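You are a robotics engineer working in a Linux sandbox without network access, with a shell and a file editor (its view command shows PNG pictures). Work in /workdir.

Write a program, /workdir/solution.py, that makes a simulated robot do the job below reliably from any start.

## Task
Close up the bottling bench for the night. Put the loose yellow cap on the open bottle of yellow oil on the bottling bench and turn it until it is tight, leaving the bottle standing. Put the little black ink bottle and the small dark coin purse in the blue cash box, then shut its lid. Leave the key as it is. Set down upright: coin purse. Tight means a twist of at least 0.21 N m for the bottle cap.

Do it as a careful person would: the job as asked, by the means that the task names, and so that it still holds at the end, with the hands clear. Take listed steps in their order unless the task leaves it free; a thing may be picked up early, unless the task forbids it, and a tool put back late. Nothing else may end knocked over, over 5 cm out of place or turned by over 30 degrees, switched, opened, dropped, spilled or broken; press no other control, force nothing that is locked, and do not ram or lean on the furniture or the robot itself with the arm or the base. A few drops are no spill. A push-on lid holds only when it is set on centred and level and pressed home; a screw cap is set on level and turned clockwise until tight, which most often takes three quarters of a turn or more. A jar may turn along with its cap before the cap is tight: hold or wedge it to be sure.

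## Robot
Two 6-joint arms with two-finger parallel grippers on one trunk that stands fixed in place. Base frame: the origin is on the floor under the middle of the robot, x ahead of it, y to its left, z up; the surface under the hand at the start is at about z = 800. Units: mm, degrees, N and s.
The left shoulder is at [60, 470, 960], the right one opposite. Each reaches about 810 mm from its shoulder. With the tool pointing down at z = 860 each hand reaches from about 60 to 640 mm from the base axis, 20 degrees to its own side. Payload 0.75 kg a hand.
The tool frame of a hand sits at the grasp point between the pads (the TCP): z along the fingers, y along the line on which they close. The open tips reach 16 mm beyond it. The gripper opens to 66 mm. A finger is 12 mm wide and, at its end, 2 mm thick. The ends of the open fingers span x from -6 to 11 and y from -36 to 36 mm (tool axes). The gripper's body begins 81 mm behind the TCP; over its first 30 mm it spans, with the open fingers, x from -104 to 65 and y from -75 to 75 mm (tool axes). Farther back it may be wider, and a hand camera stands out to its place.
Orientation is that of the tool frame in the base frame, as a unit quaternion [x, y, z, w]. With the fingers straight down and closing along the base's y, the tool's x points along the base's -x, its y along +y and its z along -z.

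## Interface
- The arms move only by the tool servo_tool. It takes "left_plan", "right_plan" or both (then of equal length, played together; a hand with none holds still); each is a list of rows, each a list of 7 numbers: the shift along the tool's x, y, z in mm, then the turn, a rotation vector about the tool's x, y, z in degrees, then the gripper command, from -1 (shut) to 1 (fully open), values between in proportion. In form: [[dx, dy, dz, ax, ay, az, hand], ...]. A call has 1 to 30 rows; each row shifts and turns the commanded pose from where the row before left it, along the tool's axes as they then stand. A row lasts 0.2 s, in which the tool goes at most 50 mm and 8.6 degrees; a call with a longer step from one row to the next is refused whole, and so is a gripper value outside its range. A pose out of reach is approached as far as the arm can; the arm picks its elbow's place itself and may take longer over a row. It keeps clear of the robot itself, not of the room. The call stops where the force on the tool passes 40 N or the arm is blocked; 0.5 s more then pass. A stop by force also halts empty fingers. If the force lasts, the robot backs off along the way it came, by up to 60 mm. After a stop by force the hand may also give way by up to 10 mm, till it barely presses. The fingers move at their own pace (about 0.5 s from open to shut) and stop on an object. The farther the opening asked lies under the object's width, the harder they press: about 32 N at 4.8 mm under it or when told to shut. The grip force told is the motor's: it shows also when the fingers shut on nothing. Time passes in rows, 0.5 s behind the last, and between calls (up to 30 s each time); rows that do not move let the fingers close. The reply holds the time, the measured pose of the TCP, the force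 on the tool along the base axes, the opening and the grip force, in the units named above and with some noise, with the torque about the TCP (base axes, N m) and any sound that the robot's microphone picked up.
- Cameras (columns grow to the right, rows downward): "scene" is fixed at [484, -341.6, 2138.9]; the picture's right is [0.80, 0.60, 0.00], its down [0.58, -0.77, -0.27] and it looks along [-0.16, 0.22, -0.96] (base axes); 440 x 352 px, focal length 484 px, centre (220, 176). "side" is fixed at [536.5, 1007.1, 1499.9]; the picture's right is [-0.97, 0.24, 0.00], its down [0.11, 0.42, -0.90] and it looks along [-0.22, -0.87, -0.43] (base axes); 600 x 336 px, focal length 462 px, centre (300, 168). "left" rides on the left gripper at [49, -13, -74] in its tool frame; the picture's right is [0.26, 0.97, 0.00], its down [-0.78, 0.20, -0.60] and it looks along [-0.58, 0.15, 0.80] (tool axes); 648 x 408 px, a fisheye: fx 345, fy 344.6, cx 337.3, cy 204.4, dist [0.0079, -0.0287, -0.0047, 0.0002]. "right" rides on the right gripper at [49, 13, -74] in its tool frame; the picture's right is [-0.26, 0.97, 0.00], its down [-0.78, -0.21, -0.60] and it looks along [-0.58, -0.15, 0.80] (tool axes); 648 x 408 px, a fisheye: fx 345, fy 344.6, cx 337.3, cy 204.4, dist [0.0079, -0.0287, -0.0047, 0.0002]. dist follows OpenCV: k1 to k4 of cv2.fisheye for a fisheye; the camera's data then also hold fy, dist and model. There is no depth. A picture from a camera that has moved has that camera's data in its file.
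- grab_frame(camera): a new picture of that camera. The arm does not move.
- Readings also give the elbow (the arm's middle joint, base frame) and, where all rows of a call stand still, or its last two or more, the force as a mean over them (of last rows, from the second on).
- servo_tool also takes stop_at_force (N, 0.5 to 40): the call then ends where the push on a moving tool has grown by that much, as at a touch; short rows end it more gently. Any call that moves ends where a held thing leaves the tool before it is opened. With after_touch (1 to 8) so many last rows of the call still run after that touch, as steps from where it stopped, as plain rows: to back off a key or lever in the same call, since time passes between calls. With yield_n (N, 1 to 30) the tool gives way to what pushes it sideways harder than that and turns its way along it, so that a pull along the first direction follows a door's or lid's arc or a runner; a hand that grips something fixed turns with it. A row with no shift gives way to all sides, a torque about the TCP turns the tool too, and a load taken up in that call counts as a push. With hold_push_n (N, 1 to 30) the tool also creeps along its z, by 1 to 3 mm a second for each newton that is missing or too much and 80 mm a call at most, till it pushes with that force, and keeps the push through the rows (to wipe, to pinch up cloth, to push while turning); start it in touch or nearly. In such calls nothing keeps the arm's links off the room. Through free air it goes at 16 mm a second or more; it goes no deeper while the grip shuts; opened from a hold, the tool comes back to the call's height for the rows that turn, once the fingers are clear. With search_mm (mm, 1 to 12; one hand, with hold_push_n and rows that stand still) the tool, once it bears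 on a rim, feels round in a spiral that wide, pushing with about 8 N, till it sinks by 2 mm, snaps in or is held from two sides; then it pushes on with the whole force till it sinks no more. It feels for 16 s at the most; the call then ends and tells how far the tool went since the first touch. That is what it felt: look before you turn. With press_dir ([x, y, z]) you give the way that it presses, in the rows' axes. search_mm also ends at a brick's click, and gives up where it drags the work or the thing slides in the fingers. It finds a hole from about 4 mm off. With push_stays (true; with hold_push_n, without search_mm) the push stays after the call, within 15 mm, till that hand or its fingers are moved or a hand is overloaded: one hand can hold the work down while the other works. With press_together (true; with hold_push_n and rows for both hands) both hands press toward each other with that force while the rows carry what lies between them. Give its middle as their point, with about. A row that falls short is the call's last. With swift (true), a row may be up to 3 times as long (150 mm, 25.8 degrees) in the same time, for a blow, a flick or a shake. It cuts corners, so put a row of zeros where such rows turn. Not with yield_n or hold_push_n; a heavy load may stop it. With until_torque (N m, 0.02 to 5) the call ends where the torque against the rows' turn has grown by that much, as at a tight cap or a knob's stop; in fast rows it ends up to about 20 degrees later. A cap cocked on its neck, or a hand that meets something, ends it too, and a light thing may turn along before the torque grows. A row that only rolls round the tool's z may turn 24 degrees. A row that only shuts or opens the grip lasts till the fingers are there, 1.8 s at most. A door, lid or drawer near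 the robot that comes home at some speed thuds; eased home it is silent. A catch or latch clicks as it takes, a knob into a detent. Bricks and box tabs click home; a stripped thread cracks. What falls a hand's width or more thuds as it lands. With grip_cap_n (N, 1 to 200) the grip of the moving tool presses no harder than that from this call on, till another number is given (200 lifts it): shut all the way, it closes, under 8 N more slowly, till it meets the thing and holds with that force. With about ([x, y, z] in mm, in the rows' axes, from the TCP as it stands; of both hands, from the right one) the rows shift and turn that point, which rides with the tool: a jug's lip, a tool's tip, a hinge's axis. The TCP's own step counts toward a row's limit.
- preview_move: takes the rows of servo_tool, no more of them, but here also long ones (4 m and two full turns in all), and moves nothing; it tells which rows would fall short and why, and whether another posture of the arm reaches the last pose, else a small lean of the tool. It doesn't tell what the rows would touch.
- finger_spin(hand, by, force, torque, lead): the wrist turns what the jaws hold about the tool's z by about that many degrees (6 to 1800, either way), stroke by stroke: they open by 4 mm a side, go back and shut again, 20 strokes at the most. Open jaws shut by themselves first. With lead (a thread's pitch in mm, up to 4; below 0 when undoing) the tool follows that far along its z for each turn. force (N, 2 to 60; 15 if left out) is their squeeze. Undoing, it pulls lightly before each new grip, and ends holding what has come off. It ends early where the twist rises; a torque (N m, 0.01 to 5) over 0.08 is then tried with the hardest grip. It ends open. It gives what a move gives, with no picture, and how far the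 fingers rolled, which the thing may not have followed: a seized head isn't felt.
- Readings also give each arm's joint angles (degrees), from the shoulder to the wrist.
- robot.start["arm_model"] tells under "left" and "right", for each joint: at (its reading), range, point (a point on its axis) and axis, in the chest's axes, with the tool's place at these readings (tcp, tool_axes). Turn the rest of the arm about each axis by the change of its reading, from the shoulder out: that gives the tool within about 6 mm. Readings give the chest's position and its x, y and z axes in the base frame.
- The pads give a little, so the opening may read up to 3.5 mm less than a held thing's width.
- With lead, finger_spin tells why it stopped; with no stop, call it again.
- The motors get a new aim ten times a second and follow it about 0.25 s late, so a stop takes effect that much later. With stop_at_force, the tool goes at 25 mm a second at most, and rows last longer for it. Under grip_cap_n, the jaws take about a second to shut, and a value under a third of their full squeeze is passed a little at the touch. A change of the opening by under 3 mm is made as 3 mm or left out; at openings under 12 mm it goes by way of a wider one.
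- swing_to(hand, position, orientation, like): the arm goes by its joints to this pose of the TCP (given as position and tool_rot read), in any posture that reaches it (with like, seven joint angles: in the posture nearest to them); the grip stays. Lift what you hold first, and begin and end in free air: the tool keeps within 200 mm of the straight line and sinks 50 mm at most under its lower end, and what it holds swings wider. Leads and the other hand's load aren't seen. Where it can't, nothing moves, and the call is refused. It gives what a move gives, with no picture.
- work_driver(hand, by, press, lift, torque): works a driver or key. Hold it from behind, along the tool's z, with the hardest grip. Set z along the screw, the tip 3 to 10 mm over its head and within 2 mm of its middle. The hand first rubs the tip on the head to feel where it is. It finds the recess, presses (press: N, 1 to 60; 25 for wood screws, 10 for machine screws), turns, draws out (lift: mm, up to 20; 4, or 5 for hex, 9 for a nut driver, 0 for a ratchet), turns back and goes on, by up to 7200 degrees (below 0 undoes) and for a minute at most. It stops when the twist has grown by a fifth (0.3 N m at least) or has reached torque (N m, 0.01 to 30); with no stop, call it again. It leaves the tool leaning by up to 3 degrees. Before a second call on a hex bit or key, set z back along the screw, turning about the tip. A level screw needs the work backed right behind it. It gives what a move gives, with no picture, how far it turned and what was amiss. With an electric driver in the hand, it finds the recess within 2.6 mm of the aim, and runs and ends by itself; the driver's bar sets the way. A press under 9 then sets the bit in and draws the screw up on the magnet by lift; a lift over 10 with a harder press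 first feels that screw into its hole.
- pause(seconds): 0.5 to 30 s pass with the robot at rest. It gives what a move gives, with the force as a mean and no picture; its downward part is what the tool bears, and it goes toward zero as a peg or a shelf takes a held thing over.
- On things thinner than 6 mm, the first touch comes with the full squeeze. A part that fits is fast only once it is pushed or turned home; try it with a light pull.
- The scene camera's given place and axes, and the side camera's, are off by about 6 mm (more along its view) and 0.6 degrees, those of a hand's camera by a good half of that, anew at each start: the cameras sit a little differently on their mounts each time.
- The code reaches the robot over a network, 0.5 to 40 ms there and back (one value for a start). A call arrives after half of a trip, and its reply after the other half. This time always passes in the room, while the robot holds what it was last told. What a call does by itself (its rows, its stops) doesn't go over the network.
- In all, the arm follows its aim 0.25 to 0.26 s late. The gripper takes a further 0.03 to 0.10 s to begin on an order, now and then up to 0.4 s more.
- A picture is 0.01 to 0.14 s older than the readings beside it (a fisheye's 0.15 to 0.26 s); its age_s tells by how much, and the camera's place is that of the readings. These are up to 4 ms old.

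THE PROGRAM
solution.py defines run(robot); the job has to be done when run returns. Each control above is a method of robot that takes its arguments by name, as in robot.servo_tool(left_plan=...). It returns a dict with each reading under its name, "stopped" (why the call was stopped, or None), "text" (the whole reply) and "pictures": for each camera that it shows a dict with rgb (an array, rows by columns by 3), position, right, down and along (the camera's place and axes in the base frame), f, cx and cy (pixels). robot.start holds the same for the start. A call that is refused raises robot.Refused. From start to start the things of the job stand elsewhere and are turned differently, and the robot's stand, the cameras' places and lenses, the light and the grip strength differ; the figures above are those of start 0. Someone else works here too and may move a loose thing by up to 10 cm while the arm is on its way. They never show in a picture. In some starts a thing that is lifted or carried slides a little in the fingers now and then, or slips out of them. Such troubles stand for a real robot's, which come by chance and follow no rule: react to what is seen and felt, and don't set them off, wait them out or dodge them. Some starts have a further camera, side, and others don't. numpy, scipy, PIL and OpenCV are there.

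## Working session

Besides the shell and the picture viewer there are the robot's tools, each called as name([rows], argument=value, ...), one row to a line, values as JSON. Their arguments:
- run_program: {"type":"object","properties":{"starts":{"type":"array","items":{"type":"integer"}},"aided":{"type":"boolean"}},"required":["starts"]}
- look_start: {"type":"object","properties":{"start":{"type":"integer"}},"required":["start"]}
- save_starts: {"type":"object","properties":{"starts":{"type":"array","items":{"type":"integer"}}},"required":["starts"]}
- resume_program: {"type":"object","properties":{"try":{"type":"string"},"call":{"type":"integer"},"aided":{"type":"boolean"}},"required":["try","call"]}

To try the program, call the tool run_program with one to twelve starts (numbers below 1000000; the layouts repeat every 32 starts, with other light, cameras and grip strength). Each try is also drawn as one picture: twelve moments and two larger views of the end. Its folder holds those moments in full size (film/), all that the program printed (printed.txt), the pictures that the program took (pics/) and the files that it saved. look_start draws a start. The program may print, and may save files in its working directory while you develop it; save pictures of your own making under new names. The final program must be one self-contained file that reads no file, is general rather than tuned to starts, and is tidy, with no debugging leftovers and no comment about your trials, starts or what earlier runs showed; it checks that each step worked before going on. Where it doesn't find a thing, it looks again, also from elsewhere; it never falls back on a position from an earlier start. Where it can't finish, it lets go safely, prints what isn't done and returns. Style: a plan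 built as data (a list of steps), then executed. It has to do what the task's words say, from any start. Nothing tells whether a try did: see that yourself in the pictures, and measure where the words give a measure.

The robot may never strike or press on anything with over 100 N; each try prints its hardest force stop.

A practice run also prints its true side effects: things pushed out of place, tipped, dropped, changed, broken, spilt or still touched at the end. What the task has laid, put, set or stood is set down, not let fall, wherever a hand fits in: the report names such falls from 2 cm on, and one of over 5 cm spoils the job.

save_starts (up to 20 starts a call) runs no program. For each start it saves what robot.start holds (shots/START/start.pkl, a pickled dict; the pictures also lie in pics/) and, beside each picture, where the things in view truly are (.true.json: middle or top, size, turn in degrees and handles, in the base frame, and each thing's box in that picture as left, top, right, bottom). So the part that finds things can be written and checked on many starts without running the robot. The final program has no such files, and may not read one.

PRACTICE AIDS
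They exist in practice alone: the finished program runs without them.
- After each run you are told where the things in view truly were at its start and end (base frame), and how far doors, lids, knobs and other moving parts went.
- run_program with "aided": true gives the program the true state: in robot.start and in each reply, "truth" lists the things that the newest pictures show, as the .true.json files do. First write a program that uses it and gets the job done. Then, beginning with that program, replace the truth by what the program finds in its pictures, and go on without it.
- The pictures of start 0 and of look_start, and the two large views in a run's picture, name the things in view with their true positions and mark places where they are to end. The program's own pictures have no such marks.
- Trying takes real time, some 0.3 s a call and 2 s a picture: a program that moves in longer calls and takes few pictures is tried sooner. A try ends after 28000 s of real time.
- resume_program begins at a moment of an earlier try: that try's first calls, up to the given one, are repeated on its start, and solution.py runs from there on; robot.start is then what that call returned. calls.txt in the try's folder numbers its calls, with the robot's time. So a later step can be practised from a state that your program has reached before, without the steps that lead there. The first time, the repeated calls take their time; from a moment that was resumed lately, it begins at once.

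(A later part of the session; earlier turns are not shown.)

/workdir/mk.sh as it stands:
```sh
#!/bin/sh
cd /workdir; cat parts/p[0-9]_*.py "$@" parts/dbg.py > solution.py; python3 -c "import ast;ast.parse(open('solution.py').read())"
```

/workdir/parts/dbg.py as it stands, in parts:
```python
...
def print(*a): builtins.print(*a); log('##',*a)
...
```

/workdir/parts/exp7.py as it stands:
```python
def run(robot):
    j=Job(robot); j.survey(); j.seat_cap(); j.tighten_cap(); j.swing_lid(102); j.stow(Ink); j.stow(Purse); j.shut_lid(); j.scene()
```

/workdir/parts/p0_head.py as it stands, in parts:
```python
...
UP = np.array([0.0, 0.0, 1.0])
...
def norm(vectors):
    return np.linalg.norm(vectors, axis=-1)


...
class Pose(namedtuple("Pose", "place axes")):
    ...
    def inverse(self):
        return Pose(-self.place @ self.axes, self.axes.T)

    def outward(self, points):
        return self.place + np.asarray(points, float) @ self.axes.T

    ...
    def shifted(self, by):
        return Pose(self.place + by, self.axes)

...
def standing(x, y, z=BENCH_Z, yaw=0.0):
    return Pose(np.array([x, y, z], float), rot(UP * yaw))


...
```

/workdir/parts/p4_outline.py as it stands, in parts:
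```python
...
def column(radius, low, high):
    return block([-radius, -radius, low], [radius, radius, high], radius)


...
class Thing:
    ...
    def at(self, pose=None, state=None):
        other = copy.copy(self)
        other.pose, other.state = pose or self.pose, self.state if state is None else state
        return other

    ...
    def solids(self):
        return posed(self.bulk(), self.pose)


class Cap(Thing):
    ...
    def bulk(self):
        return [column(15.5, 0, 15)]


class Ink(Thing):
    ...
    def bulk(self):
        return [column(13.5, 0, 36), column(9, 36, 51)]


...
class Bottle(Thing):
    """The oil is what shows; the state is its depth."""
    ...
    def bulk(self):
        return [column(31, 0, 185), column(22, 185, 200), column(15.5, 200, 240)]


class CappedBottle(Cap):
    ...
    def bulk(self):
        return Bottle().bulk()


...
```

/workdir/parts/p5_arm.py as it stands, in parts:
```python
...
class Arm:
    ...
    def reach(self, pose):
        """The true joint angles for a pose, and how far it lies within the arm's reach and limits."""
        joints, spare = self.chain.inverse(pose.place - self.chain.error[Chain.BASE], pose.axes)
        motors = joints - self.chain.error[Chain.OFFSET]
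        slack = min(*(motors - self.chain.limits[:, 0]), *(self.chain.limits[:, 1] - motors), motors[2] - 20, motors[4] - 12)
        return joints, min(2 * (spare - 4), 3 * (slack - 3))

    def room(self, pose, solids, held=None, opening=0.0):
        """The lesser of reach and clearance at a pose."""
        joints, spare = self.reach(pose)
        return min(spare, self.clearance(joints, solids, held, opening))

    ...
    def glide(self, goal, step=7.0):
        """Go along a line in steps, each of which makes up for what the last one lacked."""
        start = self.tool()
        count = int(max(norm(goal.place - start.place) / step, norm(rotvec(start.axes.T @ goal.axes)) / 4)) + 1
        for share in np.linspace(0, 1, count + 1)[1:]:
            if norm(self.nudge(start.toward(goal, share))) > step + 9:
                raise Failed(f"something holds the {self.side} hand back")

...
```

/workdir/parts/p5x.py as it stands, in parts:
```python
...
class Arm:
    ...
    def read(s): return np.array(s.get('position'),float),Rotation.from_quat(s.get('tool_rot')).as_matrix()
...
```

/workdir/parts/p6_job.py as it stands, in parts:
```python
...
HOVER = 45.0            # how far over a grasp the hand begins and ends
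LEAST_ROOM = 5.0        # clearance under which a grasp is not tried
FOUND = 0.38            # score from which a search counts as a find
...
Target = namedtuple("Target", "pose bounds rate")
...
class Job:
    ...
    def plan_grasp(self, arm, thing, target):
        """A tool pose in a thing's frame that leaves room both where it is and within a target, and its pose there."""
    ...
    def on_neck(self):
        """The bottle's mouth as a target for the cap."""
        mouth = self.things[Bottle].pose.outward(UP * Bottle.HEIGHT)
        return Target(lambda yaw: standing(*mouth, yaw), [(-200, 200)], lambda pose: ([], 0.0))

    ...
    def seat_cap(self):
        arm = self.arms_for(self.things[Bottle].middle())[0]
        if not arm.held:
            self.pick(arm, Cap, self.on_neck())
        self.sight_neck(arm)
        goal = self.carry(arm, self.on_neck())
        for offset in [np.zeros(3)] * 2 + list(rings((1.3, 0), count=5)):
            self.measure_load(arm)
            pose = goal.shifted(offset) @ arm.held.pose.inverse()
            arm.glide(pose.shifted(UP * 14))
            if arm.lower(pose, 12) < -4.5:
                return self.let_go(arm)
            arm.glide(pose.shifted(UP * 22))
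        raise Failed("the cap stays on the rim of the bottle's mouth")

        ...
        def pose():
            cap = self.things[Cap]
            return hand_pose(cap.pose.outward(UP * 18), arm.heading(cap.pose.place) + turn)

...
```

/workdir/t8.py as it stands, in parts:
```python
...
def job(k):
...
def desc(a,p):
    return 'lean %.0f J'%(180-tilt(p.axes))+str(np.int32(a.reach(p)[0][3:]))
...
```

run_program(starts=[14,0], aided=true)

```text
start 14: the program crashed; ended at 63 s after 39 calls; force stops 0; side effects: none; picture: runs/018_start14/film.png
truly, at the start (base frame, mm): oil bottle middle [378.0, -183.0, 912.0], turned -94.0 degrees; coin purse middle [307.0, 230.0, 832.0], turned -96.0 degrees; cash box top [416.0, 22.0, 804.0], turned 172.0 degrees; ink bottle middle [500.0, 230.0, 824.0], turned -90.0 degrees; cash box lid middle [405.0, -64.0, 945.0], turned to 76.0 degrees (shut 0.0, open 105.0); cash box key middle [424.0, 110.0, 830.0], turned to 90.0 degrees (shut 0.0, open 90.0); cash box middle [416.0, 21.0, 829.0], turned 172.0 degrees; lid middle [500.0, 230.0, 845.0], turned -90.0 degrees; bottle cap middle [420.0, -300.0, 807.0], turned -90.0 degrees
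truly, at the end (base frame, mm): oil bottle middle [378.0, -183.0, 912.0], turned -94.0 degrees; coin purse middle [307.0, 230.0, 832.0], turned -96.0 degrees; cash box top [416.0, 22.0, 804.0], turned 172.0 degrees; ink bottle middle [500.0, 230.0, 824.0], turned -90.0 degrees; cash box lid middle [405.0, -64.0, 945.0], turned to 76.0 degrees (shut 0.0, open 105.0); bottle cap middle [640.0, 420.0, 1020.0], turned 30.0 degrees; bottle cap middle [420.0, -300.0, 807.0], turned -90.0 degrees
truly, parts that move: cash box lid turns from 0 (shut) to 105 (open) degrees: 76 at the start, 76 to 76 on the way, 76 at the end; cash box key turns from 0 (shut) to 90 (open) degrees: 90 at the start, 90 to 90 on the way, 90 at the end; ink pad lid turns from 0 (shut) to 150 (open) degrees: -0 at the start, -0 to -0 on the way, -0 at the end; plus key slides from 0 (shut) to 2 (open) mm: -0 at the start, -0 to -0 on the way, -0 at the end; kitchen scale tare button slides from 0 (shut) to 2 (open) mm: -0 at the start, -0 to -0 on the way, -0 at the end; clear key slides from 0 (shut) to 2 (open) mm: -0 at the start, -0 to -0 on the way, -0 at the end; 1 key slides from 0 (shut) to 2 (open) mm: -0 at the start, -0 to -0 on the way, -0 at the end; 0 key slides from 0 (shut) to 2 (open) mm: -0 at the start, -0 to -0 on the way, -0 at the end
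Traceback (most recent call last):
  File "solution.py", line 1450, in run
    try: _run(robot)
         ~~~~^^^^^^^
  File "solution.py", line 1400, in run
    j=Job(robot); j.survey(); j.seat_cap(); j.tighten_cap(); j.swing_lid(102); j.stow(Ink); j.stow(Purse); j.shut_lid(); j.scene()
                              ~~~~~~~~~~^^
  File "solution.py", line 1318, in seat_cap
    self.pick(arm, Cap, self.on_neck())
    ~~~~~~~~~^^^^^^^^^^^^^^^^^^^^^^^^^^
  File "solution.py", line 1227, in pick
    grasp = self.plan_grasp(arm, self.things[kind], target)[0]
            ~~~~~~~~~~~~~~~^^^^^^^^^^^^^^^^^^^^^^^^^^^^^^^^
  File "solution.py", line 1194, in plan_grasp
    values = optimise(rate, [(-170, 170), (-45, 55), thing.grip_heights] + target.bounds, f"no room to take the {thing.name}")
  File "solution.py", line 1422, in g
    try: r=f(*a,**k); return r
           ~^^^^^^^^
  File "solution.py", line 1087, in optimise
    raise Failed(failure)
<run_path>.Failed: no room to take the bottle cap

start 0: the program crashed; ended at 65 s after 39 calls; force stops 0; side effects: none; picture: runs/018_start0/film.png
truly, at the start (base frame, mm): oil bottle middle [343.0, -203.0, 912.0], turned -93.0 degrees; coin purse middle [278.0, 117.0, 832.0], turned -82.0 degrees; cash box top [410.0, 20.0, 804.0], turned -90.0 degrees; ink bottle middle [450.0, 230.0, 824.0], turned -90.0 degrees; cash box lid middle [497.0, 20.0, 945.0], turned to 76.0 degrees (shut 0.0, open 105.0); cash box key middle [321.0, 16.0, 830.0], turned to 90.0 degrees (shut 0.0, open 90.0); cash box middle [411.0, 20.0, 829.0], turned -90.0 degrees; lid middle [450.0, 230.0, 845.0], turned -90.0 degrees; bottle cap middle [370.0, -300.0, 807.0], turned -90.0 degrees; clear key middle [542.0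, 66.0, 817.0], slid to -0.0 (shut 0.0, open 2.0); 0 key middle [542.0, 42.0, 817.0], slid to -0.0 (shut 0.0, open 2.0); equals key middle [542.0, 18.0, 817.0], slid to -0.0 (shut 0.0, open 2.0); plus key middle [542.0, -6.0, 817.0], slid to -0.0 (shut 0.0, open 2.0); kitchen scale tare button middle [551.0, 162.0, 819.0], slid to -0.0 (shut 0.0, open 2.0); 1 key middle [565.0, 66.0, 817.0], slid to -0.0 (shut 0.0, open 2.0); 2 key middle [565.0, 42.0, 817.0], slid to -0.0 (shut 0.0, open 2.0)
truly, at the end (base frame, mm): oil bottle middle [343.0, -203.0, 912.0], turned -93.0 degrees; coin purse middle [278.0, 117.0, 832.0], turned -82.0 degrees; cash box top [410.0, 20.0, 804.0], turned -90.0 degrees; ink bottle middle [450.0, 230.0, 824.0], turned -90.0 degrees; cash box lid middle [497.0, 20.0, 945.0], turned to 76.0 degrees (shut 0.0, open 105.0); bottle cap middle [590.0, 420.0, 1020.0], turned 30.0 degrees; bottle cap middle [370.0, -300.0, 807.0], turned -90.0 degrees; empty bottle middle [590.0, 420.0, 912.0], turned 30.0 degrees
truly, parts that move: cash box lid turns from 0 (shut) to 105 (open) degrees: 76 at the start, 76 to 76 on the way, 76 at the end; cash box key turns from 0 (shut) to 90 (open) degrees: 90 at the start, 90 to 90 on the way, 90 at the end; clear key slides from 0 (shut) to 2 (open) mm: -0 at the start, -0 to -0 on the way, -0 at the end; 0 key slides from 0 (shut) to 2 (open) mm: -0 at the start, -0 to -0 on the way, -0 at the end; equals key slides from 0 (shut) to 2 (open) mm: -0 at the start, -0 to -0 on the way, -0 at the end; plus key slides from 0 (shut) to 2 (open) mm: -0 at the start, -0 to -0 on the way, -0 at the end; kitchen scale tare button slides from 0 (shut) to 2 (open) mm: -0 at the start, -0 to -0 on the way, -0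 at the end; 1 key slides from 0 (shut) to 2 (open) mm: -0 at the start, -0 to -0 on the way, -0 at the end
Traceback (most recent call last):
  File "solution.py", line 1450, in run
    try: _run(robot)
         ~~~~^^^^^^^
  File "solution.py", line 1400, in run
    j=Job(robot); j.survey(); j.seat_cap(); j.tighten_cap(); j.swing_lid(102); j.stow(Ink); j.stow(Purse); j.shut_lid(); j.scene()
                              ~~~~~~~~~~^^
  File "solution.py", line 1318, in seat_cap
    self.pick(arm, Cap, self.on_neck())
    ~~~~~~~~~^^^^^^^^^^^^^^^^^^^^^^^^^^
  File "solution.py", line 1227, in pick
    grasp = self.plan_grasp(arm, self.things[kind], target)[0]
            ~~~~~~~~~~~~~~~^^^^^^^^^^^^^^^^^^^^^^^^^^^^^^^^
  File "solution.py", line 1194, in plan_grasp
    values = optimise(rate, [(-170, 170), (-45, 55), thing.grip_heights] + target.bounds, f"no room to take the {thing.name}")
  File "solution.py", line 1422, in g
    try: r=f(*a,**k); return r
           ~^^^^^^^^
  File "solution.py", line 1087, in optimise
    raise Failed(failure)
<run_path>.Failed: no room to take the bottle cap
```

```bash
cd /workdir; python3 - <<'E'
p='parts/p4_outline.py'; s=open(p).read()
s=s.replace("column(15.5, 200, 240)]","column(15, 200, self.HEIGHT)]")
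s=s.replace("""        return Bottle().bulk()
""","""        return Bottle().bulk() + [column(16, 212, 228)]
""")
open(p,'w').write(s)
p='parts/p6_job.py'; s=open(p).read()
s=s.replace('''        """The bottle's mouth as a target for the cap."""
        mouth = self.things[Bottle].pose.outward(UP * Bottle.HEIGHT)
        return Target(lambda yaw: standing(*mouth, yaw), [(-200, 200)], lambda pose: ([], 0.0))''','''        """The place just over the bottle's mouth as a target for the cap."""
        above = self.things[Bottle].pose.outward(UP * (Bottle.HEIGHT + OVER_MOUTH))
        return Target(lambda yaw: standing(*above, yaw), [(-200, 200)], lambda pose: ([], 0.0))''')
s=s.replace('''            pose = goal.shifted(offset) @ arm.held.pose.inverse()
            arm.glide(pose.shifted(UP * 14))''','''            pose = goal.shifted(offset - UP * OVER_MOUTH) @ arm.held.pose.inverse()
            arm.glide(pose.shifted(UP * OVER_MOUTH))''')
s=s.replace("LEAST_ROOM = 5.0 ","OVER_MOUTH = 14.0       # how far over the bottle the cap begins to be lowered slowly\nLEAST_ROOM = 5.0 ")
open(p,'w').write(s)
E
cat > t12.py <<'E'
from t8 import *
for k in eval(sys.argv[1]):
    if k==1: continue
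    J=job(k); a=J.arms[0]; t=J.things[Cap]; t0=time.process_time()
    try:
        g,goal=J.plan_grasp(a,t,J.on_neck()); h=t.at(g.inverse()); S=J.solids(Cap)
        print(k,int(norm(t.pose.place-J.things[Bottle].pose.place)),f'{desc(a,t.pose@g)} pick {a.room(t.pose@g,S,None,t.width+16):.0f} place {a.room(goal@g,S,h,38):.0f} {a.room((goal@g).shifted(UP*45),S,h,38):.0f} {np.int32(a.reach(goal@g)[0][2:])} {time.process_time()-t0:.0f}s',flush=True)
    except Failed as e: print(k,e)
E
(python3 t12.py 'range(16)' > o1.txt &  python3 t12.py 'range(16,32)' > o2.txt; wait); cat o1.txt o2.txt; ./mk.sh parts/exp7.py
```

```text
0 100 lean 7 J[ 7 50 50] pick 22 place 14 59 [  89   -4   83 -139] 3s
2 87 lean 18 J[-3 65 -9] pick 22 place 14 59 [118  12  74 135] 1s
3 144 lean 0 J[  0  47 -40] pick 38 place 14 59 [ 81   0  91 -17] 1s
4 65 lean 32 J[54 35 70] pick 20 place 14 59 [83 31 80 96] 2s
5 113 lean 24 J[ 22  24 -41] pick 22 place 14 22 [52  0 74  0] 2s
6 82 lean 23 J[17 74 39] pick 22 place 14 28 [ 83  15 105  43] 1s
7 113 lean 6 J[  8  46 101] pick 29 place 14 22 [  53   -3   94 -151] 3s
8 77 lean 26 J[14 78 27] pick 22 place 14 59 [98 24 93 70] 1s
9 90 lean 16 J[17 62 67] pick 22 place 14 59 [  90  -14   82 -110] 1s
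10 77 lean 26 J[-44  31 -88] pick 22 place 14 59 [ 89  18  67 132] 1s
11 148 lean 0 J[ 0 52 43] pick 48 place 14 45 [60  0 97 31] 1s
12 133 lean 0 J[ 0 47 31] pick 24 place 14 42 [58  0 98 70] 1s
13 75 lean 28 J[31 60 58] pick 22 place 14 59 [ 91  23  69 121] 2s
14 124 lean 0 J[  0  49 139] pick 31 place 14 59 [ 73   0  93 126] 1s
15 165 lean 0 J[   0   44 -159] pick 37 place 14 41 [  61    0   97 -158] 1s
16 78 lean 26 J[27 60 50] pick 22 place 14 59 [ 82 -24  95 -73] 2s
17 99 lean 8 J[ -10   42 -116] pick 22 place 14 31 [ 55   6  94 123] 3s
18 126 lean 0 J[ 0 54 92] pick 23 place 14 48 [ 62   0  96 -76] 1s
19 103 lean 5 J[ 4 57 58] pick 22 place 14 32 [ 55   4  97 110] 2sTraceback (most recent call last):
  File "/workdir/t12.py", line 4, in <module>
    J=job(k); a=J.arms[0]; t=J.things[Cap]; t0=time.process_time()
                             ~~~~~~~~^^^^^
KeyError: <class 'dev.Cap'>
```

run_program(starts=[14], aided=true)

```text
start 14: the program crashed; ended at 621 s after 430 calls; force stops 0; side effects: cash box lid is still touched; picture: runs/019_start14/film.png
truly, at the start (base frame, mm): oil bottle middle [378.0, -183.0, 912.0], turned -94.0 degrees; coin purse middle [307.0, 230.0, 832.0], turned -96.0 degrees; cash box top [416.0, 22.0, 804.0], turned 172.0 degrees; ink bottle middle [500.0, 230.0, 824.0], turned -90.0 degrees; cash box lid middle [405.0, -64.0, 945.0], turned to 76.0 degrees (shut 0.0, open 105.0); cash box key middle [424.0, 110.0, 830.0], turned to 90.0 degrees (shut 0.0, open 90.0); cash box middle [416.0, 21.0, 829.0], turned 172.0 degrees; lid middle [500.0, 230.0, 845.0], turned -90.0 degrees; bottle cap middle [420.0, -300.0, 807.0], turned -90.0 degrees
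truly, at the end (base frame, mm): oil bottle middle [378.0, -185.0, 912.0], turned -113.0 degrees; coin purse middle [447.0, 30.0, 836.0], turned 161.0 degrees; cash box top [416.0, 22.0, 804.0], turned 172.0 degrees; ink bottle middle [383.0, 9.0, 828.0], turned 109.0 degrees; cash box lid middle [416.0, 24.0, 877.0], turned to -0.0 degrees (shut 0.0, open 105.0); lid middle [383.0, 9.0, 849.0], turned 109.0 degrees; cash box key middle [424.0, 111.0, 830.0], turned to 90.0 degrees (shut 0.0, open 90.0); cash box middle [416.0, 22.0, 829.0], turned 172.0 degrees; clear key middle [592.0, 66.0, 817.0], slid to -0.0 (shut 0.0, open 2.0); 0 key middle [592.0, 42.0, 817.0], slid to -0.0 (shut 0.0, open 2.0); equals key middle [592.0, 18.0, 817.0], slid to -0.0 (shut 0.0, open 2.0); kitchen scale tare button middle [601.0, 162.0, 819.0], slid to -0.0 (shut 0.0, open 2.0); plus key middle [592.0, -6.0, 817.0], slid to -0.0 (shut 0.0, open 2.0); 1 key middle [615.0, 66.0, 817.0], slid to -0.0 (shut 0.0, open 2.0); 2 key middle [615.0, 42.0, 817.0], slid to -0.0 (shut 0.0, open 2.0); 3 key middle [615.0, 18.0, 817.0], slid to -0.0 (shut 0.0, open 2.0)
truly, parts that move: cash box lid turns from 0 (shut) to 105 (open) degrees: 76 at the start, -0 to 105 on the way, -0 at the end; cash box key turns from 0 (shut) to 90 (open) degrees: 90 at the start, 90 to 90 on the way, 90 at the end; ink pad lid turns from 0 (shut) to 150 (open) degrees: -0 at the start, -0 to -0 on the way, -0 at the end; plus key slides from 0 (shut) to 2 (open) mm: -0 at the start, -0 to -0 on the way, -0 at the end; kitchen scale tare button slides from 0 (shut) to 2 (open) mm: -0 at the start, -0 to -0 on the way, -0 at the end; clear key slides from 0 (shut) to 2 (open) mm: -0 at the start, -0 to -0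 on the way, -0 at the end; 1 key slides from 0 (shut) to 2 (open) mm: -0 at the start, -0 to -0 on the way, -0 at the end; 0 key slides from 0 (shut) to 2 (open) mm: -0 at the start, -0 to -0 on the way, -0 at the end
Traceback (most recent call last):
  File "solution.py", line 978, in follow
    self.reply, self.aim = self.robot.servo_tool(**{f"{self.side}_plan": rows}), aims[-1]
                           ~~~~~~~~~~~~~~~~~~~~~^^^^^^^^^^^^^^^^^^^^^^^^^^^^^^^
Refused: row 1 steps farther than a row can; nothing moved

The above exception was the direct cause of the following exception:

Traceback (most recent call last):
  File "solution.py", line 1451, in run
    try: _run(robot)
         ~~~~^^^^^^^
  File "solution.py", line 1401, in run
    j=Job(robot); j.survey(); j.seat_cap(); j.tighten_cap(); j.swing_lid(102); j.stow(Ink); j.stow(Purse); j.shut_lid(); j.scene()
                                                                                                           ~~~~~~~~~~^^
  File "solution.py", line 1395, in shut_lid
    arm.follow([unloaded])
    ~~~~~~~~~~^^^^^^^^^^^^
  File "solution.py", line 1423, in g
    try: r=f(*a,**k); return r
           ~^^^^^^^^
  File "solution.py", line 980, in follow
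    raise Failed(str(refusal)) from refusal
<run_path>.Failed: row 1 steps farther than a row can; nothing moved
```

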